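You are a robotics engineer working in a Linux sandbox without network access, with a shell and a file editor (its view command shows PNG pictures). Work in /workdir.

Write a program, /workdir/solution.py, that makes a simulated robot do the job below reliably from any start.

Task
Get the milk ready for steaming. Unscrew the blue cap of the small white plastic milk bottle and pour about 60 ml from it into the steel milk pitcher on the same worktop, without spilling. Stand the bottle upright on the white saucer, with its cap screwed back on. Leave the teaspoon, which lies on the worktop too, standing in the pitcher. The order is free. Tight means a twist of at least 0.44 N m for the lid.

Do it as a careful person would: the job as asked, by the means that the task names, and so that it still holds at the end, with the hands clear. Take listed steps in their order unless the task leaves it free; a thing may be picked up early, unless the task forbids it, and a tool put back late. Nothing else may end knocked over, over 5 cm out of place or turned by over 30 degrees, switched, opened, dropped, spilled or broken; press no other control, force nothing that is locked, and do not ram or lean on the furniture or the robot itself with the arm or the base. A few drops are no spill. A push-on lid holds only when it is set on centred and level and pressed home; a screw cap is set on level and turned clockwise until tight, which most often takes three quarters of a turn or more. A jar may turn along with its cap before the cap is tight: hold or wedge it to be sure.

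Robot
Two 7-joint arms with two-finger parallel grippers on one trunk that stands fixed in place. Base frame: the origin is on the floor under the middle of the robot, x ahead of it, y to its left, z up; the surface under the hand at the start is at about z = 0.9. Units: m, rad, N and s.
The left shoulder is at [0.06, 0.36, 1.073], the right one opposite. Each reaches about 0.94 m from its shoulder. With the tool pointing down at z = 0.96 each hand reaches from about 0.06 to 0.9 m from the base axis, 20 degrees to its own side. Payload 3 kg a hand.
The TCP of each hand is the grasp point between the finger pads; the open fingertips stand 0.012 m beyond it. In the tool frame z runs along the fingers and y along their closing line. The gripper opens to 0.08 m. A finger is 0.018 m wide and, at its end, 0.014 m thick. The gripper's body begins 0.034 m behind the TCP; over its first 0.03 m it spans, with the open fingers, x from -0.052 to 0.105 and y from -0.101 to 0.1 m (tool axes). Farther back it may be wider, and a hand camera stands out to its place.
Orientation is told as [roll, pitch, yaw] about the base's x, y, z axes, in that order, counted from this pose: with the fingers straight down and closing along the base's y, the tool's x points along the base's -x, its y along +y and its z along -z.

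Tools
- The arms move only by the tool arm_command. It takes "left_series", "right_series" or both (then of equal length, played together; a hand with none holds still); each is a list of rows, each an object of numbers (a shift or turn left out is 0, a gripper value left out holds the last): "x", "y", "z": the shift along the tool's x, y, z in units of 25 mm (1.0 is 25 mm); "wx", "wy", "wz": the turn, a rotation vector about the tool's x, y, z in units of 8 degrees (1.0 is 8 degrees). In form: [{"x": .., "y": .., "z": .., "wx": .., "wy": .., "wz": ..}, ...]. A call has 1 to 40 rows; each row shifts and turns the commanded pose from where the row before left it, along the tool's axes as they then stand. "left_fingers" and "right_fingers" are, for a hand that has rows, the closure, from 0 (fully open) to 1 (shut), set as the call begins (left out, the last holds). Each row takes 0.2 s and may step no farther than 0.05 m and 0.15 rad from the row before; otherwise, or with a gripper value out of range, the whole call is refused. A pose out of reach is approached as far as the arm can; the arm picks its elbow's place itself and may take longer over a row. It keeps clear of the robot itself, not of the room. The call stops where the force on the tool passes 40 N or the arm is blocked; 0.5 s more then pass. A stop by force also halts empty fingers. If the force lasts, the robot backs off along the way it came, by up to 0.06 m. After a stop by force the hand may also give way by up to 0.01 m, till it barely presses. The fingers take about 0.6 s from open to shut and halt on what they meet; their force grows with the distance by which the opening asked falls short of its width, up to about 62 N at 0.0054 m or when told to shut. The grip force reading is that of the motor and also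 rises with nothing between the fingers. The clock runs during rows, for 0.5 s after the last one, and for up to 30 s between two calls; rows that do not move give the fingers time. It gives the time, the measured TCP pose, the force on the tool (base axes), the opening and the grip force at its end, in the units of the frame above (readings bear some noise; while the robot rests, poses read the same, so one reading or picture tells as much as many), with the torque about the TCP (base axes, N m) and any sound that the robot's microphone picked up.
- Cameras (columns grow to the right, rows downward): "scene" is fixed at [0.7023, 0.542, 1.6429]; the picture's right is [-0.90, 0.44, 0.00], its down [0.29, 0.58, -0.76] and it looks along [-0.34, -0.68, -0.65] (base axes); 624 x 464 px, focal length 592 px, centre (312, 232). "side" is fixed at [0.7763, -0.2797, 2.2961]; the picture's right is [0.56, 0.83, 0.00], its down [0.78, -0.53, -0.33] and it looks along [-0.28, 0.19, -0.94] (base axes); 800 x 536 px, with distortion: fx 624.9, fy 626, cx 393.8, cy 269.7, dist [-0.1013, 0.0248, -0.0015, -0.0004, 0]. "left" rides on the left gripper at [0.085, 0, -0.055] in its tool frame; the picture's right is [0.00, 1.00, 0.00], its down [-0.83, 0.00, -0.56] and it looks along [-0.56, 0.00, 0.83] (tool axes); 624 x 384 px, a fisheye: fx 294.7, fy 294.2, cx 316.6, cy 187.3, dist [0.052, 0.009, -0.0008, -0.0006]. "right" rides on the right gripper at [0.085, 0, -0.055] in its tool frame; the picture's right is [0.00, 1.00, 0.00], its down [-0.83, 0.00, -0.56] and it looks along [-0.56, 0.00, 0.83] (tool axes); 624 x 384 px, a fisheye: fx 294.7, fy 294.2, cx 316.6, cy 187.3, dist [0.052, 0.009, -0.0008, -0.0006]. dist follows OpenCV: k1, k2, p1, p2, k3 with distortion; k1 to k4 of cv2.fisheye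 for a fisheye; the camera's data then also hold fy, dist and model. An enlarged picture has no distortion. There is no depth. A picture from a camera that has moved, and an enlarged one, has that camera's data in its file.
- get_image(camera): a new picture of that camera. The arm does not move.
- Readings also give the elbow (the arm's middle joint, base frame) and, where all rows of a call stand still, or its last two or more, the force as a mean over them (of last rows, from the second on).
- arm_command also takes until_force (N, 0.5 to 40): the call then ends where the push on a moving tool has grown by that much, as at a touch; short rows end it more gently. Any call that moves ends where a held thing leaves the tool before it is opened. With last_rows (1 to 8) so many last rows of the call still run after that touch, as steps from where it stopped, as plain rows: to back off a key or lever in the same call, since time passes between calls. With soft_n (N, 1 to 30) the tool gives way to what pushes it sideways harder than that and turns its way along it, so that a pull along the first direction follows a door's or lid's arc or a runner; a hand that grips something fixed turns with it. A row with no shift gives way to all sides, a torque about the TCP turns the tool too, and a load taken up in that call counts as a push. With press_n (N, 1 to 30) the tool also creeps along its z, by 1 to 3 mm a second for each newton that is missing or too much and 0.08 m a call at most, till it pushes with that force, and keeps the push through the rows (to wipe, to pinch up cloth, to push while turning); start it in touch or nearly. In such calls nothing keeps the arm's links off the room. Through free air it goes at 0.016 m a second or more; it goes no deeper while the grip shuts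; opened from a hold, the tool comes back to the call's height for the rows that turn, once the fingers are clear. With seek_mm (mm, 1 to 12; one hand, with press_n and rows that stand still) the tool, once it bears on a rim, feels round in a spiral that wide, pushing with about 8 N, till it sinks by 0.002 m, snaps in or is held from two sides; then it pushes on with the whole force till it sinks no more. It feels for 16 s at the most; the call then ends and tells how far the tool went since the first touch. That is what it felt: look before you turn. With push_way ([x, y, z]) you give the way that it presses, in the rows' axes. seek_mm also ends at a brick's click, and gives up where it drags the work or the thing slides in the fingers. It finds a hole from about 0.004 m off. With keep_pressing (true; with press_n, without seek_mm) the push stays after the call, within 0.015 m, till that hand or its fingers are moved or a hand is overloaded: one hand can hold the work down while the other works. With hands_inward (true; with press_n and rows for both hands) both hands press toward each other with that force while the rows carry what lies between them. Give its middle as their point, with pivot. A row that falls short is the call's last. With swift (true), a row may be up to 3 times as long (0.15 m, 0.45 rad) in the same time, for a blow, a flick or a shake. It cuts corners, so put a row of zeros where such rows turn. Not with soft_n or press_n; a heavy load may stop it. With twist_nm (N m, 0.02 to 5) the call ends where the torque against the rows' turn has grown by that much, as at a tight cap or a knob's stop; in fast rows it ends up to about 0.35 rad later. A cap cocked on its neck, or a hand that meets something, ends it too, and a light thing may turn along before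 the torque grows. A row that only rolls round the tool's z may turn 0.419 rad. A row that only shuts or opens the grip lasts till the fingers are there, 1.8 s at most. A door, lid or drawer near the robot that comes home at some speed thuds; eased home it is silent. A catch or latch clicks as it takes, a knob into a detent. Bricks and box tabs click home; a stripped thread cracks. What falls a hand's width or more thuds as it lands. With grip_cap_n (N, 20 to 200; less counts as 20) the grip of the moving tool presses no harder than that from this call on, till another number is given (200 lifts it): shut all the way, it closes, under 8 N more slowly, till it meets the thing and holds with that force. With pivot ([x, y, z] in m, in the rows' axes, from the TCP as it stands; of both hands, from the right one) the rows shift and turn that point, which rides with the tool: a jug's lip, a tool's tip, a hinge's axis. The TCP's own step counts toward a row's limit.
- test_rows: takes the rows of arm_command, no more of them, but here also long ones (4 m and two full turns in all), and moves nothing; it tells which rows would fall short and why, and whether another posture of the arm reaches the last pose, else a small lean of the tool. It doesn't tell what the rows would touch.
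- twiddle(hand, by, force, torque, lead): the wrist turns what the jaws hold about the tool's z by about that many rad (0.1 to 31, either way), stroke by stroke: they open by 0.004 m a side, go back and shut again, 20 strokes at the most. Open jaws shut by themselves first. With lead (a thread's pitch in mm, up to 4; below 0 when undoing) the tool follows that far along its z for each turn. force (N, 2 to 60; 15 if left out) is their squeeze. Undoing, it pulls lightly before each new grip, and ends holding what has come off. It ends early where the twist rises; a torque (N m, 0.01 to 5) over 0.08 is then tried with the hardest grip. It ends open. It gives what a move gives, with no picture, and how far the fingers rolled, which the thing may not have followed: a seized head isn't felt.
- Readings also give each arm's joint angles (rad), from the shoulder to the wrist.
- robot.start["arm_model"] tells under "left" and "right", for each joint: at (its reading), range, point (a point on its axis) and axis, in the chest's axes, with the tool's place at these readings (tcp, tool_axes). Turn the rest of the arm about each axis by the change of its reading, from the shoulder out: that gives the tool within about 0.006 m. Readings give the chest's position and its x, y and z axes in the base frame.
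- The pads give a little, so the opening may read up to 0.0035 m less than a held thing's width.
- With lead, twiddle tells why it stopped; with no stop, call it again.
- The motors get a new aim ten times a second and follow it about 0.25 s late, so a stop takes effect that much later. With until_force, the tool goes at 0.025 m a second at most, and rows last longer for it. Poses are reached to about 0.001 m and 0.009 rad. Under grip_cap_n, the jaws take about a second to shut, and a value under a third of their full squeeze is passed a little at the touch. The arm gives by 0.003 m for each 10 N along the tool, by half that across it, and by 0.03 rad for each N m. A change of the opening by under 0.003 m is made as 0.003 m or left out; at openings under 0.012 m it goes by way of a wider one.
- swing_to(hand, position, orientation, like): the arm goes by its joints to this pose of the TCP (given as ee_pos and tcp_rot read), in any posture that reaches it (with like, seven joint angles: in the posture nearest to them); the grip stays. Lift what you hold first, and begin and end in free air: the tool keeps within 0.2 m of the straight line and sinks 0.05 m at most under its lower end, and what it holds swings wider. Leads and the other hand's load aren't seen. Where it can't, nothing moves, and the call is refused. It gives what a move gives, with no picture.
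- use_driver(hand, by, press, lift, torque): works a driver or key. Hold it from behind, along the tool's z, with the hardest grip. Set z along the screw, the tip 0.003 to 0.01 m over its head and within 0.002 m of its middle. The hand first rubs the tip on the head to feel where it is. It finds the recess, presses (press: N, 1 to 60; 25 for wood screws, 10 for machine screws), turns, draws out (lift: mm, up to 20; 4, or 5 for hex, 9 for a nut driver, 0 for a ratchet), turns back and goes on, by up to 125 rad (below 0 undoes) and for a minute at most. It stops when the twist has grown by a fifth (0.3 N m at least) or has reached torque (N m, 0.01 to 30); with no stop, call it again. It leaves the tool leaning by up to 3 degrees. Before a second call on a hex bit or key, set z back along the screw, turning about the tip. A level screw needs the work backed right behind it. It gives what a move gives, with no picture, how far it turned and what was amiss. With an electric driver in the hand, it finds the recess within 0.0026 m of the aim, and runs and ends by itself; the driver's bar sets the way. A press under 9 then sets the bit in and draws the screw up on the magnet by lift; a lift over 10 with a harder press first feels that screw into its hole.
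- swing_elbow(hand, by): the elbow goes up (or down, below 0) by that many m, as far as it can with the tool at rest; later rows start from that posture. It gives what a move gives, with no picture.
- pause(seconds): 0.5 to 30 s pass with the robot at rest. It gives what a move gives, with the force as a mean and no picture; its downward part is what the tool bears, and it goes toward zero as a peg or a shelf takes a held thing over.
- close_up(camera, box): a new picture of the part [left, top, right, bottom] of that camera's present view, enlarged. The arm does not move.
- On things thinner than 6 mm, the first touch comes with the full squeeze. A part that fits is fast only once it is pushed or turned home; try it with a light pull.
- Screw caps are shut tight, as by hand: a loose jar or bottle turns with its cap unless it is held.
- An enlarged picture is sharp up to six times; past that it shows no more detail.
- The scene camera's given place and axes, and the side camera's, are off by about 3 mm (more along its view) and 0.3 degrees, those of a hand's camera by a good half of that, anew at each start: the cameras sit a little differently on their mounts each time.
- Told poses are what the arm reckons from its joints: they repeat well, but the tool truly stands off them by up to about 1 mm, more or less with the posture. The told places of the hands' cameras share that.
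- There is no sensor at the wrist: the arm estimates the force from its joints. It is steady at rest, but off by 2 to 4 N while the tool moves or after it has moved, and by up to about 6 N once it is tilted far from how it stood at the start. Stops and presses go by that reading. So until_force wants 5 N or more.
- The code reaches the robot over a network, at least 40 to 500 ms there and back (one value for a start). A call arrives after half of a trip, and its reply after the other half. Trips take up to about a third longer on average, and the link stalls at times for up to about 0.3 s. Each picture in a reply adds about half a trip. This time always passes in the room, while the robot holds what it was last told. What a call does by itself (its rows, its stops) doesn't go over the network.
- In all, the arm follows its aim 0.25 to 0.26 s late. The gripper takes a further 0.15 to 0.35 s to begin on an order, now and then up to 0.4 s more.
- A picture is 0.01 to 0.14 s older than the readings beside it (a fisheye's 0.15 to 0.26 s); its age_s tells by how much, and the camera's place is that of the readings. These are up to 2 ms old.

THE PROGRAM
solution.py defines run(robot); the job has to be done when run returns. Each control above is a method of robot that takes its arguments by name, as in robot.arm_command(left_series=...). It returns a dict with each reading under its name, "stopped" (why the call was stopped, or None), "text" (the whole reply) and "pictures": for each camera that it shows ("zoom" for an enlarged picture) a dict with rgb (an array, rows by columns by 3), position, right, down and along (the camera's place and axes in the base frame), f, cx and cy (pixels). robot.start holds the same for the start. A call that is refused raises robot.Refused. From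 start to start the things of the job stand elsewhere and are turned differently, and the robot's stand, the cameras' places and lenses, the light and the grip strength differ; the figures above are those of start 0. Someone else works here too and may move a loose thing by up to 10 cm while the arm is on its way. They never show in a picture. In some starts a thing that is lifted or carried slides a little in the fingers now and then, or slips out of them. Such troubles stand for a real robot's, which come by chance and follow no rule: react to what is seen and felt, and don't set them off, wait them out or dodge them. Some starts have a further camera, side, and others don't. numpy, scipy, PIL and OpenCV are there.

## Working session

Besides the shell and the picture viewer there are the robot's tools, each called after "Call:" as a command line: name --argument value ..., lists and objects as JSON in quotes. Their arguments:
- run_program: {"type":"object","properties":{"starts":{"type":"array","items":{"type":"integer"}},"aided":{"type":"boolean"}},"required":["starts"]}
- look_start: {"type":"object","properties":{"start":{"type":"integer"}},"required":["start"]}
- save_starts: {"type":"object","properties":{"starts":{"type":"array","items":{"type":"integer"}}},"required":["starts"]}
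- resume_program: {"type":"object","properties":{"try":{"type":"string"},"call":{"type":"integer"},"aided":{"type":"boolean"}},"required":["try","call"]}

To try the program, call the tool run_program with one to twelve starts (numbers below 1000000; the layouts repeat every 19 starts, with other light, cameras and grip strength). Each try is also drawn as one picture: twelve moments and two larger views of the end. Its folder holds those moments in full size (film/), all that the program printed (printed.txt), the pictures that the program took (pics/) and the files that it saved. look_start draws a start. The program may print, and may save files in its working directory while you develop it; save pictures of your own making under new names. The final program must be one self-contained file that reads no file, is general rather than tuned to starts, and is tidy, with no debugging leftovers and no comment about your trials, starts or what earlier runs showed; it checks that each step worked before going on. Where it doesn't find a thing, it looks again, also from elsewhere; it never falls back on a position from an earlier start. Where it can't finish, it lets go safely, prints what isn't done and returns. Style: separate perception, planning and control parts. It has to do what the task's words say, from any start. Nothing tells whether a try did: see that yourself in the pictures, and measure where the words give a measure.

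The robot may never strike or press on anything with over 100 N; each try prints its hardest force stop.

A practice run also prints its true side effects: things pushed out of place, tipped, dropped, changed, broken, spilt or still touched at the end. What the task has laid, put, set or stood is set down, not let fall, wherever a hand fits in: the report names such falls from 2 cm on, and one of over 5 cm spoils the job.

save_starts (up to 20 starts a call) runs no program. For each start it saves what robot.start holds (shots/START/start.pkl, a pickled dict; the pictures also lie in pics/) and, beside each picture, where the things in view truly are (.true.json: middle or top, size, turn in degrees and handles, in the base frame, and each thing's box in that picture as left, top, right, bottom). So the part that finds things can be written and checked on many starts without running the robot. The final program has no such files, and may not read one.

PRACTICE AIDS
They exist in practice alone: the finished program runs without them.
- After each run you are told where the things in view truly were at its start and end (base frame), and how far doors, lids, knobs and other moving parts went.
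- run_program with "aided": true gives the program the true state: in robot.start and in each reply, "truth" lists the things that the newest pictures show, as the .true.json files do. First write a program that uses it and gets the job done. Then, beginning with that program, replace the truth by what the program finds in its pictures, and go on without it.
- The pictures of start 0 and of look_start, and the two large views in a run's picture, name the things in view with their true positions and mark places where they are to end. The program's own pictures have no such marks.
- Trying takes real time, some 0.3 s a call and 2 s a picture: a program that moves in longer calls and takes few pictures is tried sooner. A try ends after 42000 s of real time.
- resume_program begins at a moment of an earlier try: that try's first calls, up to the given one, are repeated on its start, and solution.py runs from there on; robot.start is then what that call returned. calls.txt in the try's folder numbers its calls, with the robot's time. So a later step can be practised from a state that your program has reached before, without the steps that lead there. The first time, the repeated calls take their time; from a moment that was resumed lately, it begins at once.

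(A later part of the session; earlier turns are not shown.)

```bash
cd /workdir/dev; ls; wc -l s_*.py; cat build.sh; cat s_c.py
```

```text
bak1
bak2
bak3
bak4
bak5
build.sh
common.py
dbg.py
dbg2.py
e1.py
e2.py
e2r.py
e3b.py
e3r.py
e4r.py
e5r.py
el.py
f1.py
f2.py
f3.py
f4.py
f5.py
fa.py
fa2.py
fa3.py
far.py
far2.py
far3.py
geo.py
jt.py
jt2.py
jt3.py
k1.py
k2.py
kin0.py
lg.sh
lib0.py
mock.py
mont.py
moved.py
mp.py
names.py
out
pf.py
pf2.py
pf3.py
pf4.py
pf5.py
pf6.py
pf7.py
s_a.py
s_b.py
s_c.py
s_d.py
s_e.py
s_f.py
second.py
slides.py
slips2.py
sp1.py
sp2.py
sp3.py
span.py
sumr.sh
sv.py
t0.py
t1.py
t10.py
t11.py
t12.py
t13.py
t14.py
t15.py
t16.py
t17.py
t18.py
t19.py
t2.py
t20.py
t21.py
t22.py
t23.py
t24.py
t25.py
t26.py
t3.py
t4.py
t5.py
t6.py
t7.py
t8.py
t9.py
v1.py
v2.py
v3.py
v4.py
vol.py
wrap.py
x1.py
x2.py
x3.py
  122 s_a.py
  175 s_b.py
  285 s_c.py
  474 s_d.py
  143 s_e.py
  602 s_f.py
 1801 total
#!/bin/bash
# build.sh [extra dev files...]  (no args = final, clean)
cd /workdir/dev; cat s_?.py "$@" > ../solution.py; python3 -c "import ast;ast.parse(open('/workdir/solution.py').read())"; wc -l ../solution.py
CAP_RADIUS, CAP_HEIGHT, CAP_TOP = 0.021, 0.016, 0.156
BOTTLE_RADIUS, BOTTLE_HEIGHT, LIP_RADIUS = 0.036, 0.153, 0.018
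BOTTLE_PROFILE = ([0, 0.1, 0.112, 0.123, 0.133, 0.139, 0.14, BOTTLE_HEIGHT],
                  [BOTTLE_RADIUS, BOTTLE_RADIUS, 0.033, 0.027, CAP_RADIUS, CAP_RADIUS, LIP_RADIUS, LIP_RADIUS])
SPOON_TIP = np.array([0.07, 0, 0.0105])
RIM_RADIUS, RIM_HEIGHT = 0.031, 0.097
SAUCER_RADIUS, SAUCER_HEIGHT = 0.06, 0.017
ROUND_TOPS = {'bottle': (CAP_RADIUS, CAP_TOP), 'pitcher': (RIM_RADIUS, RIM_HEIGHT),
              'saucer': (SAUCER_RADIUS, SAUCER_HEIGHT), 'cap': (CAP_RADIUS, CAP_HEIGHT)}


def ring(radius, z, angles=np.linspace(-np.pi, np.pi, 90, endpoint=False)):
    return level(angles) * np.reshape(radius, (-1, 1)) + z * Z


def rim(start, end, count):
    """A stretch of the pitcher's rim; the spout is at angle 0."""
    angles = np.linspace(start, end, count)
    return ring(np.interp(np.degrees(np.abs(wrap(angles))), [0, 5, 10, 15, 20, 25, 32],
                          [0.0388, 0.0382, 0.0366, 0.0346, 0.033, 0.032, 0.0309]), RIM_HEIGHT, angles)


def spoon_height(along):
    """How high a lying spoon is, so far from its middle toward the bowl."""
    return np.interp(along, [-0.07, -0.055, -0.04, 0.018, 0.07], [0.002, 0.002, 0.0035, 0.013, 0.0105])


def spoon_half_width(along):
    return np.maximum(np.interp(along, [-0.06, -0.03, 0.018], [0.0042, 0.0037, 0.0018]),
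                      0.0141 * np.sqrt(np.clip(1 - ((along - 0.0487) / 0.0217) ** 2, 0, 1)))


def bottle_half_width(along):
    """The radius of the closed bottle, so far from its middle toward the cap."""
    return np.maximum(np.interp(along + CAP_TOP / 2, *BOTTLE_PROFILE), CAP_RADIUS)


def flanks(half_width, height, *stretches):
    """Both sides of each stretch of a long thing that lies along x."""
    return [[np.stack([along, side * half_width(along), height(along)], -1) for side in (1, -1)]
            for along in (np.linspace(*stretch, 22) for stretch in stretches)]


# The edges that each thing shows, in its own frame, grouped in parts that must all be seen.
OUTLINES = {
    'bottle': [[ring(CAP_RADIUS - 0.0003, CAP_TOP - 0.0003)]],
    'saucer': [[ring(SAUCER_RADIUS, SAUCER_HEIGHT)]],
    'pitcher': [[rim(start, start + 2 * np.pi / 3, 40)] for start in (np.pi / 3, np.pi, -np.pi / 3)],
    'spoon': flanks(spoon_half_width, spoon_height, (-0.066, -0.026), (-0.024, 0.018), (0.029, 0.069)),
    'lying bottle': flanks(bottle_half_width, lambda along: np.full_like(along, BOTTLE_RADIUS),
                           (-0.07, 0.02), (0.026, 0.052), (0.058, 0.076)),
    'cap': [[ring(CAP_RADIUS - 0.0003, CAP_HEIGHT - 0.0003)]],
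}


def edge_field(image, sigma):
    """Edge directions as doubled angles, of length near 1 where an edge outdoes the usual texture."""
    down, across = np.gradient(blur(image, sigma))
    power = down ** 2 + across ** 2
    usual = np.median(np.r_[power[power > 1e-9], 1e-9])
    field = np.dstack([across ** 2 - down ** 2, 2 * across * down]) / (power + 4 * usual)[..., None]
    return field.astype(np.float32)


def fine_detail(view):
    """Contrast finer than the worktop's speckle, as polished steel shows it."""
    power = blur((blur(view.grey, 0.7) - blur(view.grey, 1.6)) ** 2, 1.5)
    return np.log1p(power / (np.median(power) + 1e-9))


def colour_fit(name, view):
    """From 0 to 1 for each pixel: how well its colour suits the thing's top."""
    if name in ('bottle', 'cap'):
        return np.clip(view.blue / 0.2, 0, 1)
    if name == 'saucer':
        return np.clip((view.grey - np.float32(np.percentile(view.grey, 20))) / 0.6, 0, 1)
    return np.ones_like(view.grey)


def mosaic(views, plane, feature, sharpness):
    """The mean of a feature over the views that see each point, the closest views counting most."""
    total, weights = 0, 1e-3
    for view in views:
        reach = np.linalg.norm(plane - view.position, axis=-1)
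        seen = view.sample(view.grey, plane)[1]
        weight = (seen * (0.001 * view.picture['f'] / reach) ** sharpness)[..., None]
        total, weights = total + np.atleast_3d(feature(view)) * weight, weights + weight
    return (total / weights).astype(np.float32)


def round_top_score(name, views, grid):
    radius, height = ROUND_TOPS[name]
    plane = grid.points(TABLE + height)
    field = mosaic(views, plane, lambda view: edge_field(view.sample(view.grey, plane)[0], 0.7), 2)
    colour = mosaic(views, plane, lambda view: view.sample(colour_fit(name, view), plane)[0], 2)
    cells = np.arange(-int(radius / grid.step) - 4, int(radius / grid.step) + 5)
    offset = cells[None] + 1j * cells[:, None]
    band = np.exp(-0.5 * (np.abs(offset) - radius / grid.step) ** 2)
    kernel = band / band.sum() * np.exp(2j * np.angle(offset))
    edges = cv2.filter2D(field[..., 0], -1, kernel.real) + cv2.filter2D(field[..., 1], -1, kernel.imag)
    return edges * blur(colour, 0.4 * radius / grid.step) ** 2, np.zeros(grid.shape)


def mean_over(mask, image):
    return cv2.filter2D(image, -1, mask / mask.sum())


def spoon_fit(detail, along, across):
    """A spoon is a shiny bowl and a shiny handle with plain worktop around them."""
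    outside = np.maximum(np.abs(across) - spoon_half_width(along), np.abs(along) - 0.07)
    bowl, handle, around = [mean_over(mask, detail[..., 0]) for mask in (
        (outside < 0) & (along > 0.028), (outside < 0.001) & (along < 0.028), (outside > 0.008) & (outside < 0.018))]
    return np.minimum(bowl - around, 2 * (handle - around))


def lying_bottle_fit(colours, along, across):
    """A lying bottle is a blue cap on a white body with darker worktop around them."""
    outside = np.maximum(np.abs(across) - bottle_half_width(along), np.abs(along) - CAP_TOP / 2)
    cap, around = (outside < 0) & (along > 0.056), (outside > 0.002) & (outside < 0.01) & (along > 0)
    blue, white = colours[..., 0], colours[..., 1]
    return (mean_over(cap, blue) * (1 - mean_over((outside > 0.002) & (outside < 0.008) & (along > 0.056), blue))
            * (mean_over((outside < 0) & (along < 0.055), white) - 0.5 * mean_over(around, white)))


def long_thing_score(name, views, grid):
    """For each cell, how well a long thing fits there when turned best, and that turn."""
    height, feature, fit = {
        'spoon': (0.008, fine_detail, spoon_fit),
        'lying bottle': (BOTTLE_RADIUS, lambda view: np.dstack([colour_fit('cap', view), colour_fit('saucer', view)]),
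                         lying_bottle_fit)}[name]
    plane = grid.points(TABLE + height)
    image = mosaic(views, plane, lambda view: view.sample(feature(view), plane)[0], 4)
    y, x = np.meshgrid(*[np.arange(-0.09, 0.0901, grid.step)] * 2)
    yaws = np.arange(-np.pi, np.pi, np.pi / 36)
    scores = [fit(image, x * np.cos(yaw) + y * np.sin(yaw), y * np.cos(yaw) - x * np.sin(yaw)) for yaw in yaws]
    return np.max(scores, 0), yaws[np.argmax(scores, 0)]


def search(name, views, low, high, count=4):
    """The likeliest places (x, y, z, yaw) of a thing on the worktop between two corners."""
    grid = Grid(np.subtract(low[:2], 0.09), np.add(high[:2], 0.09), 0.00125 if name in ROUND_TOPS else 0.002)
    score, yaws = (round_top_score if name in ROUND_TOPS else long_thing_score)(name, views, grid)
    score[((grid.xy < low[:2]) | (grid.xy > high[:2])).any(-1)] = -1
    places = []
    for _ in range(count):
        cell = np.unravel_index(score.argmax(), score.shape)
        places.append(np.r_[grid.xy[cell], TABLE, yaws[cell]])
        score[np.linalg.norm(grid.xy - grid.xy[cell], axis=-1) < 0.04] = -1
    return places


def outline_score(view, parts):
    """A function that tells, for many poses of an outline, how well the picture's edges run along it."""
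    field = edge_field(view.grey, 0.8)

    def score(turns, origins, tolerance):
        soft = blur(field, max(tolerance / view.pixel_size(origins[0] + turns[0] @ parts[0][0][0]), 0.8))
        scores = []
        for lines in parts:
            points = np.concatenate(lines) @ turns.transpose(0, 2, 1) + origins[:, None]
            tangents = np.concatenate([np.gradient(line, axis=0) for line in lines]) @ turns.transpose(0, 2, 1)
            way = view.project(points + 0.1 * tangents) - view.project(points)
            doubled = 2 * np.arctan2(way[..., 1], way[..., 0])
            edges, inside = view.sample(soft, points)
            along = -(edges[..., 0] * np.cos(doubled) + edges[..., 1] * np.sin(doubled))
            scores.append((along * inside).sum(1) / np.maximum(inside.sum(1), 0.5 * inside.shape[1]))
        return 0.5 * (np.mean(scores, 0) + np.min(scores, 0))

    return score


def border_score(view, borders, facing):
    """A function that tells, for many poses of a round thing, how well its borders show in a picture."""

    def score(turns, origins, tolerance):
        pixel = view.pixel_size(origins[0])
        width, total = max(tolerance, 1.2 * pixel), 0
        for image, radius, z, middle, half, (out, up) in borders:
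            angles = facing + np.radians(np.linspace(middle - half, middle + half, 40))
            soft = blur(view.blue / 0.15 if image == 'blue' else view.grey / 0.3, 0.7 * width / pixel)
            sides = [ring(radius + step * out, z + step * up, angles) @ turns.transpose(0, 2, 1) + origins[:, None]
                     for step in (-width, width)]
            total += np.tanh(view.sample(soft, sides[0])[0] - view.sample(soft, sides[1])[0]).mean(1)
        return total / len(borders)

    return score


def best_pose(score, axes, origin, moves, reaches, steps=(0.001, 0.0004, 0.00016)):
    """The best pose, and its score, within so many steps along each of the moves (shift and turn)."""
    for step in steps:
        twists = step * np.array(list(itertools.product(*[range(-n, n + 1) for n in reaches]))) @ moves
        turns = Rotation.from_rotvec(twists[:, 3:]).as_matrix() @ axes
        best = score(turns, origin + twists[:, :3], 0.6 * step).argmax()
        axes, origin, reaches = turns[best], origin + twists[best, :3], np.minimum(reaches, 3)
    return axes, origin, score(axes[None], origin[None], 0)[0]


def refine(name, view, place):
    """The place near this one at which a thing's outline fits a close view, and how well (0 to 1)."""
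    parts, long, moves = OUTLINES[name], name not in ROUND_TOPS, np.diag([1, 1, 0, 0, 0, 20])[[0, 1, 5]]
    score = outline_score(view, parts)
    axes, origin, fit = max((best_pose(score, turn(Z, place[3] + flip), place[:3], moves, [7, 7, 5 * long])
                             for flip in (0, np.pi)[:1 + long]), key=lambda found: found[2])
    if name == 'pitcher':
        turned = best_pose(outline_score(view, [sum(parts, [])]), axes, origin, moves[2:], [157], [0.001])[0]
        rival = best_pose(score, turned, origin, moves, [1, 1, 0])
        axes, origin, fit = rival if rival[2] > fit + 0.06 else (axes, origin, fit)
    colour, seen = view.sample(colour_fit(name, view), origin + parts[0][0][None] * [0.8, 0.8, 1])
    return np.r_[origin, bearing(axes[:, 0])], fit * (colour * seen).sum() / max(seen.sum(), 1)


# Arcs at which a round thing's picture changes: the picture (blue or grey), radius, height over the
# thing's top, middle and half-width in degrees from the camera's side, and the way (out, up) it fades.
CAP_TOP_BORDERS = [('blue', 0.0205, 0, 180, 70, (1, 0)), ('grey', 0.0205, 0, 0, 60, (1, 0))]
BORDERS = {
    'cap': CAP_TOP_BORDERS + [('blue', CAP_RADIUS, -CAP_HEIGHT, 0, 60, (0, -1))],
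    'bottle': CAP_TOP_BORDERS + [('blue', CAP_RADIUS, -0.0203, 0, 60, (0, -1))],
    'body': [('grey', 0.0164, 0, 0, 90, (-1, 0)), ('grey', 0.0164, 0, 180, 90, (-1, 0)),
             ('blue', 0.018, -0.014, 0, 65, (-1, 0)), ('blue', 0.0205, -0.0185, 0, 80, (1, 0))],
}


def cap_shows(view, lip):
    """Whether the bottle's mouth is covered by the blue cap."""
    return np.median(view.sample(view.blue, lip + ring(0.008, 0)[None])[0]) > 0.12


def locate_held(name, view, axes, origin, hinge):
    """The pose near this one of a round thing that may have slid and swung about the fingers' closing line."""
    if name == 'body' and cap_shows(view, origin):
        axes, top, fit = locate_held('bottle', view, axes, origin, hinge)
        return axes, top - (CAP_TOP - BOTTLE_HEIGHT) * axes[:, 2], fit
    sight = unit(origin - view.position)
    across = unit(np.cross(sight, hinge))
    depth = 25 * np.linalg.norm(origin - view.position)
    moves = np.vstack([np.c_[[across, np.cross(sight, across), depth * sight], np.zeros((3, 3))],
                       np.r_[0, 0, 0, 40 * hinge]])
    score = border_score(view, BORDERS[name], bearing(-sight @ axes))
    axes, origin, _ = best_pose(score, axes, origin, moves, [12, 12, 4, 0], [0.001])
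    return best_pose(score, axes, origin, moves, [3, 3, 2, 4], [0.001, 0.0004, 0.00016, 0.00006])


def handle_contrast(view, pitcher):
    """How clearly a spoon's handle crosses the plain milk, in a view from over the pitcher."""
    grid = Grid(pitcher[:2] - 0.04, pitcher[:2] + 0.04, 0.0005)
    grey = view.sample(view.grey, grid.points(TABLE + RIM_HEIGHT))[0]
    inner = np.linalg.norm(grid.xy - pitcher[:2], axis=-1) < 0.017
    across, along = np.meshgrid(*[np.arange(-0.012, 0.0121, grid.step)] * 2)
    best = 0
    for yaw in np.arange(0, np.pi, np.pi / 24):
        u, v = along * np.cos(yaw) + across * np.sin(yaw), across * np.cos(yaw) - along * np.sin(yaw)
        bands = [(np.abs(u) < 0.008) & (np.abs(v - offset) < 0.001) for offset in (-0.005, 0, 0.005)]
        left, middle, right = [cv2.filter2D(grey, -1, band / band.sum()) for band in bands]
        ridge = np.maximum(np.minimum(left, right) - middle, middle - np.maximum(left, right))
        best = max(best, ridge[inner].max())
    return best


def wall_radius(height):
    """The pitcher's inner radius at this height over the worktop."""
    return np.interp(height, [0.02, 0.042, 0.052, 0.062, 0.082, RIM_HEIGHT],
                     [0.041, 0.0384, 0.0368, 0.0349, 0.031, 0.0304])


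def milk_below(height):
    """The ml that the pitcher holds up to this height, give or take a constant."""
    heights = np.linspace(0, height, 200)
    return np.mean(np.pi * wall_radius(heights) ** 2) * height * 1e6


def milk_level(view, pitcher, low, high):
    """The height, between two bounds, of the line where the milk meets the pitcher's far wall."""
    heights = np.arange(low - 0.002, high + 0.002, 0.0001)
    angles = bearing(pitcher[:3] - view.position) + np.radians(np.linspace(-60, 60, 120))
    wall = pitcher[:3] + level(angles) * wall_radius(heights)[:, None, None] + heights[:, None, None] * Z
    grey, seen = view.sample(view.grey, wall)
    sight = view.position - wall
    crossing = wall + sight * (pitcher[2] + RIM_HEIGHT - wall[..., 2:]) / sight[..., 2:]
    seen &= np.linalg.norm((crossing - pitcher[:3])[..., :2], axis=-1) < RIM_RADIUS - 0.003
    slope = np.gradient(cv2.GaussianBlur(grey, (0, 0), sigmaX=3, sigmaY=3), axis=0)
    score = ((np.tanh(np.abs(slope) / 0.015) * seen).sum(1) / np.maximum(seen.sum(1), 30))[20:-20]
    return heights[20 + score.argmax()], score.max()
```

```bash
cd /workdir/dev; sed -n 1,420p s_f.py
```

```text
# ============================================================================================ job

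LOOK_RADIUS = {'bottle': 0.05, 'lying bottle': 0.11, 'pitcher': 0.07, 'saucer': 0.085, 'spoon': 0.095, 'cap': 0.05}
GOOD_FIT = {'bottle': 0.45, 'lying bottle': 0.34, 'pitcher': 0.4, 'saucer': 0.4, 'spoon': 0.38, 'cap': 0.4}
HELD_FIT, LEVEL_FIT, HANDLE_CONTRAST = 0.4, 0.22, 0.25
# For each hold: the openings of the fingers between which it is sound, and the force of the grip.
GRIPS = {'bottle': (0.03, 0.046, 45), 'cap': (0.036, 0.046, 45), 'body': (0.058, 0.074, 50),
         'spoon': (0.0008, 0.03, 60)}
MAY_SHARE_A_PLACE = {'bottle': ['saucer', 'lying bottle'], 'lying bottle': ['saucer', 'bottle', 'spoon'],
                     'saucer': ['bottle'], 'cap': ['saucer'], 'pitcher': ['spoon'], 'spoon': []}
OTHER_POSTURE = {'bottle': 'lying bottle', 'lying bottle': 'bottle'}
ATTEMPTS = 7


class Job:
    """The steps of the job. Each takes up the work from wherever a trouble has left it."""

    def __init__(self, robot):
        self.body, self.planner = Body(robot), Planner(robot.start)
        self.places, self.in_doubt, self.span = {}, set(), None
        self.cap_is_tight = True
        self.spoon_grip = None
        self.levels = []

    # ---- looking

    def survey(self):
        """Looks over the whole worktop with both hands."""
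        body, wides, zooms = self.body, [], []
        body.move_both({hand: pose_at([body.pose(hand)[0], SURVEY[0][hand][1], 1.31]) for hand in HANDS})
        for stop in SURVEY:
            body.move_both(stop)
            for hand in HANDS:
                wides.append(body.look(hand))
                if not stop[hand][3]:
                    zooms.append(body.zoom_box(hand, (160, 0, 472, 300)))
        views, body.trim = wides + zooms, calibrate(wides)
        for view in views:
            view.mount(body.trim[view.camera])
        bare = bare_worktop(wides)
        self.span = front, back = worktop_span(bare)
        for name in 'bottle', 'saucer', 'pitcher', 'spoon':
            guesses = self.plausible(name, search(name, views, (front, -0.45), (back - 0.05, 0.36)))
            fits = [max((refine(name, view, guess) for view in views), key=lambda found: found[1])
                    for guess in guesses]
            if not fits:
                raise Trouble(f'the {name} is not to be seen')
            self.places[name] = max(fits, key=lambda found: min(found[1], GOOD_FIT[name]))[0]
        self.planner.room = Room(self.places, *map_worktop(bare, self.places.values()))

    def plausible(self, name, guesses):
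        """The guesses at a thing's place that lie on the worktop, where no other thing is."""
        taken = [place for each, place in self.places.items() if each not in [name, *MAY_SHARE_A_PLACE[name]]]
        return [self.resting(name, guess) for guess in guesses if self.span[0] + 0.015 < guess[0] < self.span[1] - 0.015
                and all(apart(guess, place) > 0.035 for place in taken)]

    def resting(self, name, place):
        on_saucer = name != 'saucer' and 'saucer' in self.places and apart(place, self.places['saucer']) < 0.04
        return np.r_[at_height(place, TABLE + SAUCER_FLOOR * on_saucer), place[3]]

    def spot(self, name, hand, near):
        """Finds a thing near a place in a hand's present view; tells whether it did."""
        wide = self.body.look(hand)
        for guesses in lambda: [near], lambda: self.plausible(name, search(name, [wide], near - 0.14, near + 0.14, 3)):
            for guess in guesses():
                close = self.body.zoom(wide, guess[:3] + OUTLINES[name][0][0][0, 2] * Z, LOOK_RADIUS[name])
                place, fit = refine(name, close, guess) if close else (None, 0)
                if fit > GOOD_FIT[name]:
                    self.places[name] = place
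                    self.in_doubt.discard(name)
                    return True
        return False

    def find(self, name, hand):
        """Looks for a thing from one side after another, and then all over the worktop."""
        last = self.places[name]
        sweep = [(place, 0) for place in sorted(SWEEP, key=lambda place: apart(place, last))]
        self.in_doubt.add(name)
        for place, attempt in [(last, 0), (last, 1), (last, 2), *sweep, (last, 3), (last, 4), (last, 5)]:
            option = self.choose(self.planner.viewpoints(hand, place, self.body.load(hand), attempt), needed=False)
            if not option:
                continue
            self.go(option)
            if self.spot(name, hand, place):
                return
            if name in OTHER_POSTURE and self.spot(OTHER_POSTURE[name], hand, place):
                del self.places[name]
                raise Trouble(f'the {name} has turned out to be the {OTHER_POSTURE[name]}')
        raise Trouble(f'the {name} is not to be seen')

    def measure(self, hand, eye):
        """Sees with a hand's camera how the bottle or the cap lies in the fingers; tells whether it could."""
        body = self.body
        hold, pose = body.hold[hand], body.pose(hand)
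        axes, origin = hold.place(pose)
        view = body.zoom(body.look(eye), origin - 0.008 * Z, 0.04)
        axes, origin, fit = locate_held(hold.name, view, axes, origin, axes_of(pose)[:, 1]) if view else (0, 0, 0)
        if fit > HELD_FIT:
            body.hold[hand] = Hold(hold.name, pose, axes, origin)
        return fit > HELD_FIT

    def mind_load(self, option):
        """Trims an option to how the bottle or the cap now lies in the fingers."""
        before = self.body.hold[option.hand]
        if before and before.name != 'spoon' and self.measure(option.hand, option.hand):
            option.adapt(before, self.body.hold[option.hand])

    def still_there(self, name, option, eye):
        """Whether the thing that an option aims at is seen in its place. Trims the option to it."""
        before = self.places[name]
        if not self.spot(name, eye, before):
            self.in_doubt.add(name)
            return False
        after = self.places[name]
        if apart(before, after) + (0.02 if name == 'pitcher' else 0.06) * abs(wrap(after[3] - before[3])) > 0.012:
            return False
        option.follow(before, np.r_[after[:3], before[3]] if name in ROUND_TOPS else after)
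        return True

    def watch_pitcher(self, option, needed):
        """Posts the other hand where it sees into the pitcher while an option is carried out."""
        planner, hold = self.planner, self.body.hold[option.hand]
        swept = planner.swept(option, self.body.joints(option.hand), hold)
        lookout = self.choose(planner.lookouts(option, hold), swept, needed)
        if needed or lookout and lookout.cost < 10:
            self.go(lookout)
            planner.used_lookouts.append(lookout.eye)
            if not self.still_there('pitcher', option, lookout.hand):
                raise Trouble('the pitcher is not where it was')

    # ---- getting about

    def choose(self, options, avoid=NO_LOAD, needed=True):
        """The best option that the robot can carry out."""
        body, arms = self.body, self.planner.arms
        avoid = {other(hand): np.vstack([avoid, body.balls(hand), arms[hand].forearm(body.joints(hand))])
                 for hand in HANDS}
        for option in self.planner.rank(options, body.state(), avoid)[:12]:
            if body.can_follow(option.hand, option.route + option.poses[1:]):
                return option
        if needed:
            raise Trouble('no clear way was found')
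        return None

    def raise_elbow(self, hand):
        """Brings up an elbow that has sunk, so that the forearm stays over the clutter."""
        sag = self.planner.arms[hand].elbow_sag(self.body.joints(hand))
        if sag > 0.015:
            self.body.call('swing_elbow', hand=hand, by=float(sag))

    def go(self, option):
        """Takes a hand to an option's first pose; what it has lifted off the worktop is carried low."""
        body, hand, low = self.body, option.hand, None
        self.raise_elbow(hand)
        if body.holds(hand) in RESTING:
            low = self.choose(self.planner.carries(option, body.pose(hand), body.hold[hand]), needed=False)
        body.move(hand, *(low.route + low.poses[1:] if low else option.route))

    def travel(self, hand, goal, height):
        start = self.body.pose(hand)
        if np.abs(start - goal).max() > 0.01:
            self.raise_elbow(hand)
            self.body.move(hand, *self.planner.arms[hand].route(start, goal, height))

    def park(self, *hands):
        for hand in hands:
            self.travel(hand, PARK[hand], 1.3)

    def approach(self, name, options, hand):
        """Takes a hand along the best option to its last pose but one, with an eye on the thing."""
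        hidden_before = False
        for _ in range(6):
            if name in self.in_doubt:
                self.find(name, hand)
            option = self.choose(options())
            if option.hand != hand:
                self.park(hand)
            hand = option.hand
            self.go(option)
            self.mind_load(option)
            if self.still_there(name, option, hand):
                if not self.body.hold[hand]:
                    self.body.fingers(hand, option.gap)
                self.body.move(hand, option.poses[1], pace=0.7)
                if self.still_there(name, option, hand) or hidden_before and name in self.in_doubt:
                    self.in_doubt.discard(name)
                    return option
                hidden_before = name in self.in_doubt
                self.body.move(hand, option.poses[0], pace=0.7)
        raise Trouble(f'the {name} does not stay in place')

    def take(self, hand, hold):
        """Shuts a hand, and makes sure that it has the thing."""
        least, most, force = GRIPS[hold.name]
        self.body.fingers(hand, 0, force, rows=9)
        if not self.body.grips(hand, least, most):
            self.body.fingers(hand, min(most + 0.02, 0.08))
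            raise Trouble(f'the {hand} hand did not get hold of the {hold.name}')
        self.body.hold[hand] = hold

    def put_down(self, option):
        """Ends a setting: lowers the held thing till it stands, lets go and draws the hand away."""
        body, hand, name = self.body, option.hand, self.body.holds(option.hand)
        body.move(hand, shifted(option.poses[2], 0.008 * Z), pace=0.6)
        if not body.touch(hand, shifted(option.poses[2], -0.012 * Z), 7.0):
            raise Trouble(f'the {name} met nothing to stand on')
        body.hold[hand] = None
        self.places[name] = option.place * [1, 1, 1, name == 'spoon']
        body.fingers(hand, body.gap(hand) + 0.018 if name == 'spoon' else 0.07)
        body.move(hand, shifted(body.pose(hand), 0.035 * Z), pace=0.7)

    def put_aside(self, hand, goal):
        """Puts what a hand holds down where either hand can take it to the goal."""
        hold = self.body.hold[hand]
        spots = self.planner.relay_spots(0.1 if hold.name == 'spoon' else 0.07, goal)
        option = self.choose(self.planner.settings(hand, hold, spots))
        self.go(option)
        self.mind_load(option)
        self.put_down(option)

    # ---- the bottle

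    def lift(self, name, hand, *onward):
        """Takes the loose cap, or the bottle by its cap, such that the hand also reaches the places that follow."""
        body = self.body
        option = self.approach(name, lambda: self.planner.cap_grasps(hand, name, onward), hand)
        if body.touch(hand, option.poses[2], 8.0) and body.pose(hand)[2] > option.poses[2][2] + 0.003:
            raise Trouble(f'the {hand} hand met something on its way down to the cap')
        pose = body.pose(hand)
        self.take(hand, Hold(name, pose, turn(Z, pose[3]), self.places[name][:3] + ROUND_TOPS[name][1] * Z))
        del self.places[name]
        body.move(hand, shifted(pose, 0.028 * Z), pace=0.5)
        self.measure(hand, hand)

    def raise_fallen_bottle(self):
        """If the bottle lies on its side, takes it with the right hand and brings it upright to the meeting place."""
        body = self.body
        if 'lying bottle' in self.places:
            self.park('left')
            option = self.approach('lying bottle', self.planner.body_grasps, 'right')
            if body.touch('right', option.poses[2], 8.0, 0.003) and body.pose('right')[2] > option.poses[2][2] + 0.006:
                raise Trouble('the right hand met something on its way down to the bottle')
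            self.take('right', BODY_HOLD)
            del self.places['lying bottle']
            body.move('right', option.poses[1], pace=0.7)
            self.travel('right', WAY_IN[0], WAY_IN[0][2])
            body.move('right', WAY_IN[1], STATION)

    def bring_bottle(self, hand, *onward):
        """Gets the closed bottle to hang from this hand, from the other one or from the worktop."""
        body = self.body
        if not self.cap_is_tight:
            raise Trouble('the open bottle has been dropped')
        if not body.holder('bottle') and self.planner.cap_pitch(hand, self.places['bottle']) is None:
            self.park(hand)
            self.lift('bottle', other(hand))
        if body.holds(other(hand)) == 'bottle':
            self.put_aside(other(hand), onward[0])
        if body.holds(hand) != 'bottle':
            self.park(other(hand))
            self.lift('bottle', hand, *onward)

    def hand_over(self):
        """Gives the bottle that hangs from the left hand to the right one, which takes it by its body."""
        body = self.body
        self.park('right')
        option = self.choose([self.planner.offering(body.hold['left'])])
        self.go(option)
        self.mind_load(option)
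        body.move('left', option.poses[0])
        body.fingers('right', 0.08, rows=1)
        body.move('right', *WAY_IN)
        body.move('right', STATION, pace=0.5)
        self.take('right', Hold('body', body.pose('right'), turn(Z, np.pi / 2), MEETING))
        if np.linalg.norm(body.pose('left')[4:]) > 0.05:
            self.grip_top()

    def hand_back(self):
        """If the right hand has the bottle's body, leaves the bottle to hang from the left hand."""
        body = self.body
        if body.holds('right') == 'body':
            if not body.hold['left']:
                self.grip_top()
            body.hold['right'] = None
            body.fingers('right', 0.08)
            body.move('right', shifted(body.pose('right'), -0.09 * Y), pace=0.6)
            body.move('right', WAY_IN[0], PARK['right'])

    def lip(self):
        return self.body.hold['right'].place(self.body.pose('right'))[1]

    def present_bottle(self, aside=(0.02, 0)):
        """Holds the bottle upright at the meeting place, with the left hand over it."""
        now, upright = self.body.pose('right'), self.body.hold['right'].pose_for(MEETING, np.pi / 2)
        if apart(now, upright) > 0.03:
            self.travel('left', PARK['left'] if now[2] > MEETING[2] else STAND_BY, STAND_BY[2])
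        self.travel('right', upright, max(now[2], upright[2]))
        self.travel('left', pose_at(MEETING + [*aside, 0.09]), MEETING[2] + 0.08)

    def hold_bottle_aside(self):
        self.park('left')
        self.travel('right', ASIDE, ASIDE[2])

    def view_bottle(self):
        """Sees how the bottle lies in the right hand, and how the cap lies in the left one if it is there."""
        for aside in (0.02, 0), (0.02, 0.015), (0.01, -0.015):
            self.present_bottle(aside)
            if self.measure('right', 'left') and (not self.body.hold['left'] or self.measure('left', 'left')):
                return
        raise Trouble('the top of the bottle or the cap is not to be seen')

    def grip_top(self):
        """Centres the open left hand on the top of the bottle that the right hand holds, and shuts it."""
        body = self.body
        body.hold['left'] = None
        body.fingers('left', 0.07)
        self.view_bottle()
        self.present_bottle()
        grasp = pose_at(self.lip() + (CAP_GRASP - BOTTLE_HEIGHT) * Z, -np.pi / 2)
        body.move('left', shifted(grasp, 0.04 * Z), grasp, pace=0.8)
        self.shut_on_top()

    def shut_on_top(self):
        pose = self.body.pose('left')
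        self.take('left', Hold('bottle', pose, turn(Z, pose[3]), pose[:3] + (CAP_TOP - CAP_GRASP) * Z))
        self.measure('left', 'left')

    def unscrew(self):
        body = self.body
        body.hold['left'], self.cap_is_tight = None, False
        for _ in range(2):
            if 'come off' in body.twiddle('left', by=-12.0, force=45, torque=2.0, lead=-3)['text']:
                pose = body.pose('left')
                body.hold['left'] = Hold('cap', pose, turn(Z, pose[3]), pose[:3] + (CAP_TOP - CAP_GRASP) * Z)
                body.move('left', shifted(pose, 0.03 * Z), pace=0.4)
                return
        raise Trouble('the cap did not come off')

    def take_cap(self):
        """Gets the cap into the left hand: off the bottle, or from wherever it fell."""
        body = self.body
        if not body.hold['left']:
            self.present_bottle()
            if cap_shows(body.look('left'), self.lip()):
                self.places.pop('cap', None)
                self.grip_top()
            else:
                self.places.setdefault('cap', np.r_[at_height(MEETING, TABLE), 0])
                self.in_doubt.add('cap')
                self.hold_bottle_aside()
                self.lift('cap', 'left')
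        if body.holds('left') == 'bottle':
            self.unscrew()

    def open_bottle(self):
        self.raise_fallen_bottle()
        if self.body.holds('right') != 'body':
            self.bring_bottle('left', at_height(MEETING, TABLE))
            self.hand_over()
        self.take_cap()
        self.view_bottle()

    def screw_cap_on(self):
        body = self.body
        self.open_bottle()
        self.view_bottle()
        seat = body.hold['left'].pose_for(self.lip() + 0.006 * Z, 0)
        body.move('left', shifted(seat, 0.04 * Z), shifted(seat, 0.016 * Z), pace=0.6)
        body.touch('left', shifted(seat, -0.008 * Z), 6.0)
        if body.pose('left')[2] > seat[2] + 0.004:
            body.play({'left': [body.pose('left')] * 5}, press_n=8, seek_mm=4)
        body.hold['left'] = None
        reply = body.twiddle('left', by=14.0, force=30, torque=0.65, lead=3)
        if 'rose to the torque' not in reply['text'] or reply['fingers rolled'] < 2.5:
            raise Trouble('the cap did not run down its thread')
        self.shut_on_top()
        pose = body.pose('left')
        if not body.touch('left', shifted(pose, 0.015 * Z), 8.0):
            body.hold['left'] = Hold('cap', pose, *body.hold['left'].place(pose))
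            body.move('left', shifted(pose, 0.04 * Z), pace=0.4)
            raise Trouble('the cap did not stand a light pull')
        self.cap_is_tight = True
        body.move('left', pose)

    def close_bottle(self):
        if not self.cap_is_tight:
            self.screw_cap_on()

    def stand_bottle(self):
        body, saucer = self.body, self.places['saucer']
        hand = 'left' if self.planner.cap_pitch('left', saucer) == 0 else 'right'
        self.raise_fallen_bottle()
        self.hand_back()
        self.bring_bottle(hand, saucer)
        self.put_down(self.approach('saucer', lambda: self.planner.settings(
            hand, body.hold[hand], [(self.places['saucer'][:3] + SAUCER_FLOOR * Z, 0)]), hand))
        self.find('bottle', hand)
        if apart(self.places['bottle'], self.places['saucer']) > 0.015:
            raise Trouble('the bottle does not stand in the middle of the saucer')

    # ---- pouring

    def pour(self):
        body = self.body
        self.open_bottle()
        if 'pitcher' in self.in_doubt:
            self.hold_bottle_aside()
            self.find('pitcher', 'left')
            self.view_bottle()
        self.travel('left', STAND_BY, STAND_BY[2])
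        option = self.choose(self.planner.pours(body.hold['right'], body.joints('right')))
        self.go(option)
        self.watch_pitcher(option, needed=True)
        try:
            body.move('right', option.poses[1], pace=0.5)
            if not self.still_there('pitcher', option, 'left') and 'pitcher' not in self.in_doubt:
                raise Trouble('the pitcher is not where it was')
            self.fill(option.heading)
        finally:
            self.raise_elbow('right')
```

```bash
cd /workdir/dev; sed -n 420,602p s_f.py; cat s_e.py
```

```text
            self.raise_elbow('right')
            body.move('right', option.poses[0], pace=0.5)

    def gauge(self, wide):
        """Reads the level in the pitcher; tells how much has been poured in all."""
        pitcher = self.places['pitcher']
        bounds = self.levels[-1] + np.array([-0.002, 0.008]) if self.levels else (0.025, 0.072)
        for _ in range(2):
            view = self.body.zoom(wide, pitcher[:3] + 0.07 * Z, 0.05)
            height, fit = milk_level(view, pitcher, *bounds) if view else (0, 0)
            if fit > LEVEL_FIT:
                self.levels.append(height)
                self.in_doubt.discard('pitcher')
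                return milk_below(height) - milk_below(self.levels[0])
        self.in_doubt.add('pitcher')
        raise Trouble('the level of the milk is not to be seen')

    def fill(self, heading):
        """Tilts the bottle bit by bit, while the left hand's camera follows the level in the pitcher."""
        body, wide, tilts = self.body, self.body.look('left'), [TILTS[0]]
        poses = np.array([self.planner.pour_pose(body.hold['right'], heading, tilt)[0] for tilt in TILTS])

        def tip(onward):
            tilts.extend(onward)
            if body.play({'right': [np.array([np.interp(tilt, TILTS, each) for each in poses.T]) for tilt in onward]}):
                raise Trouble('the pouring hand was stopped')

        poured, tilt = self.gauge(wide), np.radians(38)
        try:
            for _ in range(3):
                if poured > TARGET_ML - 5:
                    return
                self.raise_elbow('right')
                tip(np.linspace(tilts[-1], tilt, 7)[1:])
                dosing, wait = Dosing(tilt, body.readings['clock'] - 1.5, poured), None
                for _ in range(40):
                    poured = self.gauge(wide)
                    wait = dosing.update(body.readings['clock'], poured)
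                    if wait is not None:
                        break
                    tip(np.linspace(tilts[-1], dosing.tilt, 3)[1:])
                tilt = tilts[-1]
                tip([tilt] * int(round((wait or 0) / 0.2)) + list(tilt - np.radians([7, 13, 16, 16, 16, 16, 16])))
                poured = self.gauge(wide)
            if poured < TARGET_ML - 10:
                raise Trouble('too little milk has come out')
        finally:
            tip(np.linspace(tilts[-1], TILTS[0], 2 + int((tilts[-1] - TILTS[0]) / 0.07))[1:])

    # ---- the spoon

    def nearer_hand(self, name):
        return 'left' if self.places[name][1] > 0 else 'right'

    def kind_of_pinch(self):
        for kind, most in ('stand', 12), ('carry', np.inf):
            option = self.choose(self.planner.spoon_grasps(self.places['spoon'], kind), needed=False)
            if option and option.cost < most:
                return kind
        return 'reach'

    def lift_spoon(self, kind):
        body = self.body
        option = self.approach('spoon', lambda: self.planner.spoon_grasps(self.places['spoon'], kind),
                               self.nearer_hand('spoon'))
        hand, grasp = option.hand, option.poses[2]
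        touched = body.touch(hand, shifted(grasp, -0.005 * Z), 5.0)
        if body.pose(hand)[2] > grasp[2] + 0.003:
            touched = body.touch(hand, shifted(grasp, -0.005 * Z), 6.0)
        if touched:
            body.move(hand, shifted(body.pose(hand), 0.0007 * Z))
        self.take(hand, option.hold)
        del self.places['spoon']
        self.spoon_grip = kind
        body.move(hand, shifted(body.pose(hand), 0.028 * Z), pace=0.5)

    def fetch_spoon(self):
        """Gets the spoon into a hand that can stand it, laying it down in a better place first if need be."""
        for _ in range(8):
            hand = self.body.holder('spoon')
            if hand and self.spoon_grip == 'stand':
                return hand
            if hand:
                self.put_aside(hand, [0.55, 0])
                continue
            self.park(*HANDS)
            if 'spoon' in self.in_doubt:
                self.find('spoon', self.nearer_hand('spoon'))
            else:
                self.lift_spoon(self.kind_of_pinch())
        raise Trouble('the spoon cannot be taken so as to stand it')

    def spoon_stands(self, hand):
        self.park(other(hand))
        self.body.fingers(hand, 0.08, rows=1)
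        self.find('pitcher', hand)
        pitcher = self.places['pitcher']
        view = self.body.zoom(self.body.look(hand), pitcher[:3] + RIM_HEIGHT * Z, 0.05)
        return view is not None and handle_contrast(view, pitcher) > HANDLE_CONTRAST

    def stand_spoon(self):
        body = self.body
        maybe_in = 'spoon' in self.in_doubt and apart(self.places['spoon'], self.places['pitcher']) < 0.08
        if maybe_in and self.spoon_stands(self.nearer_hand('pitcher')):
            return
        hand = self.fetch_spoon()
        self.park(other(hand))
        lost = 'pitcher' in self.in_doubt
        if lost:
            self.find('pitcher', hand)
        option = self.choose(self.planner.spoon_standings(hand, body.hold[hand]))
        self.go(option)
        if not lost:
            self.watch_pitcher(option, needed=False)
        if body.touch(hand, option.poses[1], 7.0, 0.004):
            body.move(hand, option.poses[0], pace=0.6)
            self.spoon_grip = 'carry'
            raise Trouble('the spoon met something on its way into the pitcher')
        body.touch(hand, 1.8 * option.poses[2] - 0.8 * option.poses[1], 5.0)
        body.hold[hand], self.places['spoon'] = None, self.places['pitcher']
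        self.in_doubt.add('spoon')
        body.fingers(hand, 0.014)
        back = shifted(body.pose(hand), -0.04 * axes_of(body.pose(hand))[:, 2])
        body.move(hand, back, self.planner.arms[hand].drawn_in(shifted(back, 0.12 * Z)), pace=0.6)
        if not self.spoon_stands(hand):
            raise Trouble('the spoon does not show in the pitcher')

    # ---- troubles

    def recover(self):
        """Finds out what the hands still hold, and draws empty hands back from what they were at."""
        body = self.body
        body.call('pause', seconds=1.5)
        for hand in HANDS:
            hold, pose = body.hold[hand], body.pose(hand)
            if hold and not body.grips(hand, *GRIPS[hold.name][:2]):
                body.hold[hand], name = None, 'bottle' if hold.name == 'body' else hold.name
                if name != 'bottle' or body.holds(other(hand)) not in ('bottle', 'body'):
                    self.places[name] = self.resting(name, np.r_[hold.place(pose)[1], 0])
                    self.in_doubt.add(name)
            self.raise_elbow(hand)
            if not body.hold[hand] and pose[2] < 1.28:
                back = self.planner.arms[hand].drawn_in(shifted(pose, -0.09 * axes_of(pose)[:, 2]))
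                body.play({hand: body.eased(hand, [back], 0.6)})

    def attempt(self, step):
        """Tries a step until it works; tells whether it did."""
        for number in range(ATTEMPTS):
            try:
                if number:
                    self.recover()
                step()
                return True
            except Trouble as trouble:
                print('Trouble:', trouble)
        return False

    def let_go(self):
        """Puts down whatever the hands hold, and takes them out of the way."""
        body = self.body
        self.recover()
        for hand in HANDS:
            if body.holds(hand) in ('cap', 'spoon'):
                if body.holds('right') == 'body':
                    self.hold_bottle_aside()
                self.put_aside(hand, MEETING)
        self.hand_back()
        if body.holder('bottle'):
            self.put_aside(body.holder('bottle'), MEETING)
        self.park(*HANDS)


def run(robot):
    job = Job(robot)
    steps = [(job.survey, 'finding the things'), (job.pour, 'pouring the milk'),
             (job.close_bottle, 'screwing the cap back on'), (job.stand_bottle, 'standing the bottle on the saucer'),
             (job.stand_spoon, 'standing the spoon in the pitcher')]
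    while steps and job.attempt(steps[0][0]):
        del steps[0]
    if not job.attempt(job.let_go):
        steps.append((job.let_go, 'getting the hands clear'))
    if steps:
        print('Not done:', ', '.join(words for _, words in steps))
# ======================================================================================== control

class Trouble(Exception):
    """A step didn't work."""


class Body:
    """Moves the robot's arms, fingers and cameras, and keeps its latest readings."""

    def __init__(self, robot):
        self.robot, self.readings = robot, robot.start
        self.heading = dict.fromkeys(HANDS, 0.0)
        self.trim = dict.fromkeys(HANDS, np.zeros(6))
        self.hold = dict.fromkeys(HANDS)

    def call(self, control, **arguments):
        try:
            reply = getattr(self.robot, control)(**arguments)
        except self.robot.Refused as refusal:
            raise Trouble(f'the robot refused a call ({refusal})') from refusal
        if 'left_ee_pos' in reply:
            self.readings = reply
        return reply

    def pose(self, hand):
        axes = Rotation.from_euler('xyz', self.readings[hand + '_tcp_rot']).as_matrix() @ DOWN
        return pose_of(self.readings[hand + '_ee_pos'], axes, self.heading[hand])

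    def joints(self, hand):
        return np.array(self.readings[hand + '_joint angles'])

    def state(self):
        return {hand: (self.pose(hand), self.joints(hand)) for hand in HANDS}

    def gap(self, hand):
        return self.readings[hand + '_finger_gap']

    def holds(self, hand):
        return self.hold[hand] and self.hold[hand].name

    def holder(self, name):
        return next((hand for hand in HANDS if self.holds(hand) == name), None)

    def load(self, hand):
        return self.hold[hand].balls if self.hold[hand] else NO_LOAD

    def balls(self, hand):
        return balls_at(self.pose(hand), np.vstack([HAND_BALLS, finger_balls(self.gap(hand)), self.load(hand)]))

    def rows(self, hand, poses):
        rows = []
        for first, second in zip([self.pose(hand)] + poses, poses):
            axes = axes_of(first)
            shift = (second - first)[:3] @ axes / 0.025
            swing = Rotation.from_matrix(axes.T @ axes_of(second)).as_rotvec() / np.radians(8)
            rows.append(dict(zip(('x', 'y', 'z', 'wx', 'wy', 'wz'), map(float, [*shift, *swing]))))
        return rows

    def can_follow(self, hand, poses):
        """Whether the robot itself finds that the hand can go through these poses."""
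        path = densely([self.pose(hand)] + poses, 0.3, 0.7)[1:]
        try:
            reply = self.call('test_rows', **{hand + '_series': self.rows(hand, path)})
        except Trouble:
            return False
        return 'would fall short' not in reply['text']

    def play(self, paths, **options):
        """Takes the hands through equally long lists of poses, a row each; tells why they stopped."""
        count = len(next(iter(paths.values())))
        for first in range(0, count, 40):
            parts = {hand: path[first:first + 40] for hand, path in paths.items()}
            reply = self.call('arm_command', **options,
                              **{hand + '_series': self.rows(hand, part) for hand, part in parts.items()})
            self.heading.update({hand: part[-1][3] for hand, part in parts.items()})
            if reply['stopped']:
                return reply['stopped']
        return None

    def eased(self, hand, poses, pace, count=None):
        """Poses for the rows that lead through these, gently starting and stopping at each."""
        path = []
        for first, second in zip([self.pose(hand)] + poses, poses):
            rows = count or steps_between(first, second, 0.031 * pace, 0.093 * pace) + 1
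            path += [first + (second - first) * (1 - np.cos(np.pi * k / rows)) / 2 for k in range(1, rows + 1)]
        return path

    def move(self, hand, *poses, pace=1.0):
        pace *= {'body': 0.55, 'bottle': 0.7, 'spoon': 0.8}.get(self.holds(hand), 1)
        stopped = self.play({hand: self.eased(hand, list(poses), pace) + [poses[-1]]})
        miss = self.pose(hand) - poses[-1]
        if stopped or np.linalg.norm(miss[:3]) > 0.006 or np.linalg.norm(miss[3:]) > 0.06:
            raise Trouble(f'the {hand} hand did not get where it was sent ({stopped or "it fell short"})')

    def move_both(self, goals):
        count = max(len(self.eased(hand, [goal], 1.0)) for hand, goal in goals.items())
        stopped = self.play({hand: self.eased(hand, [goal], 1.0, count) + [goal] for hand, goal in goals.items()})
        if stopped:
            raise Trouble(f'the hands were stopped ({stopped})')

    def touch(self, hand, goal, force, stride=0.002):
        """Moves slowly toward a pose until the hand meets something; tells whether it did."""
        start = self.pose(hand)
        path = list(np.linspace(start, goal, steps_between(start, goal, stride, 0.05) + 1)[1:])
        stopped = self.play({hand: path}, until_force=force)
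        if stopped and 'as much as was asked' not in stopped:
            raise Trouble(f'the {hand} hand was stopped ({stopped})')
        return bool(stopped)

    def fingers(self, hand, gap, force=200, rows=5):
        self.call('arm_command', **{hand + '_series': [{'x': 0}] * rows, hand + '_fingers': 1 - gap / 0.08},
                  grip_cap_n=force)

    def grips(self, hand, least, most):
        """Whether the fingers press on something whose width lies between these two."""
        return least < self.gap(hand) < most and self.readings[hand + '_gripper_force'] > 10

    def twiddle(self, hand, **arguments):
        before = self.joints(hand)[6]
        reply = self.call('twiddle', hand=hand, **arguments)
        self.heading[hand] += (self.joints(hand)[6] - before) * (1 if hand == 'left' else -1)
        return reply

    def seen(self, picture, hand):
        own = np.vstack([HAND_BALLS[:7], finger_balls(self.gap(hand)), self.load(hand)])
        hidden = np.vstack([balls_at(self.pose(hand), own), self.balls(other(hand))])
        return View(picture, hand, self.trim[hand]).hide(hidden)

    def look(self, hand):
        return self.seen(self.call('get_image', camera=hand)['pictures'][hand], hand)

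    def zoom(self, wide, point, radius):
        """An enlarged picture of what lies around a point in a hand's wide view; None if out of sight."""
        middle, half = wide.project(point), radius / wide.pixel_size(point)
        size = np.array(wide.grey.shape[::-1])
        if ((middle < 0.3 * half) | (middle > size - 0.3 * half)).any():
            return None
        return self.zoom_box(wide.camera, np.r_[np.maximum(middle - half, 0), np.minimum(middle + half, size)])

    def zoom_box(self, hand, box):
        return self.seen(self.call('close_up', camera=hand, box=[int(edge) for edge in box])['pictures']['zoom'], hand)
```

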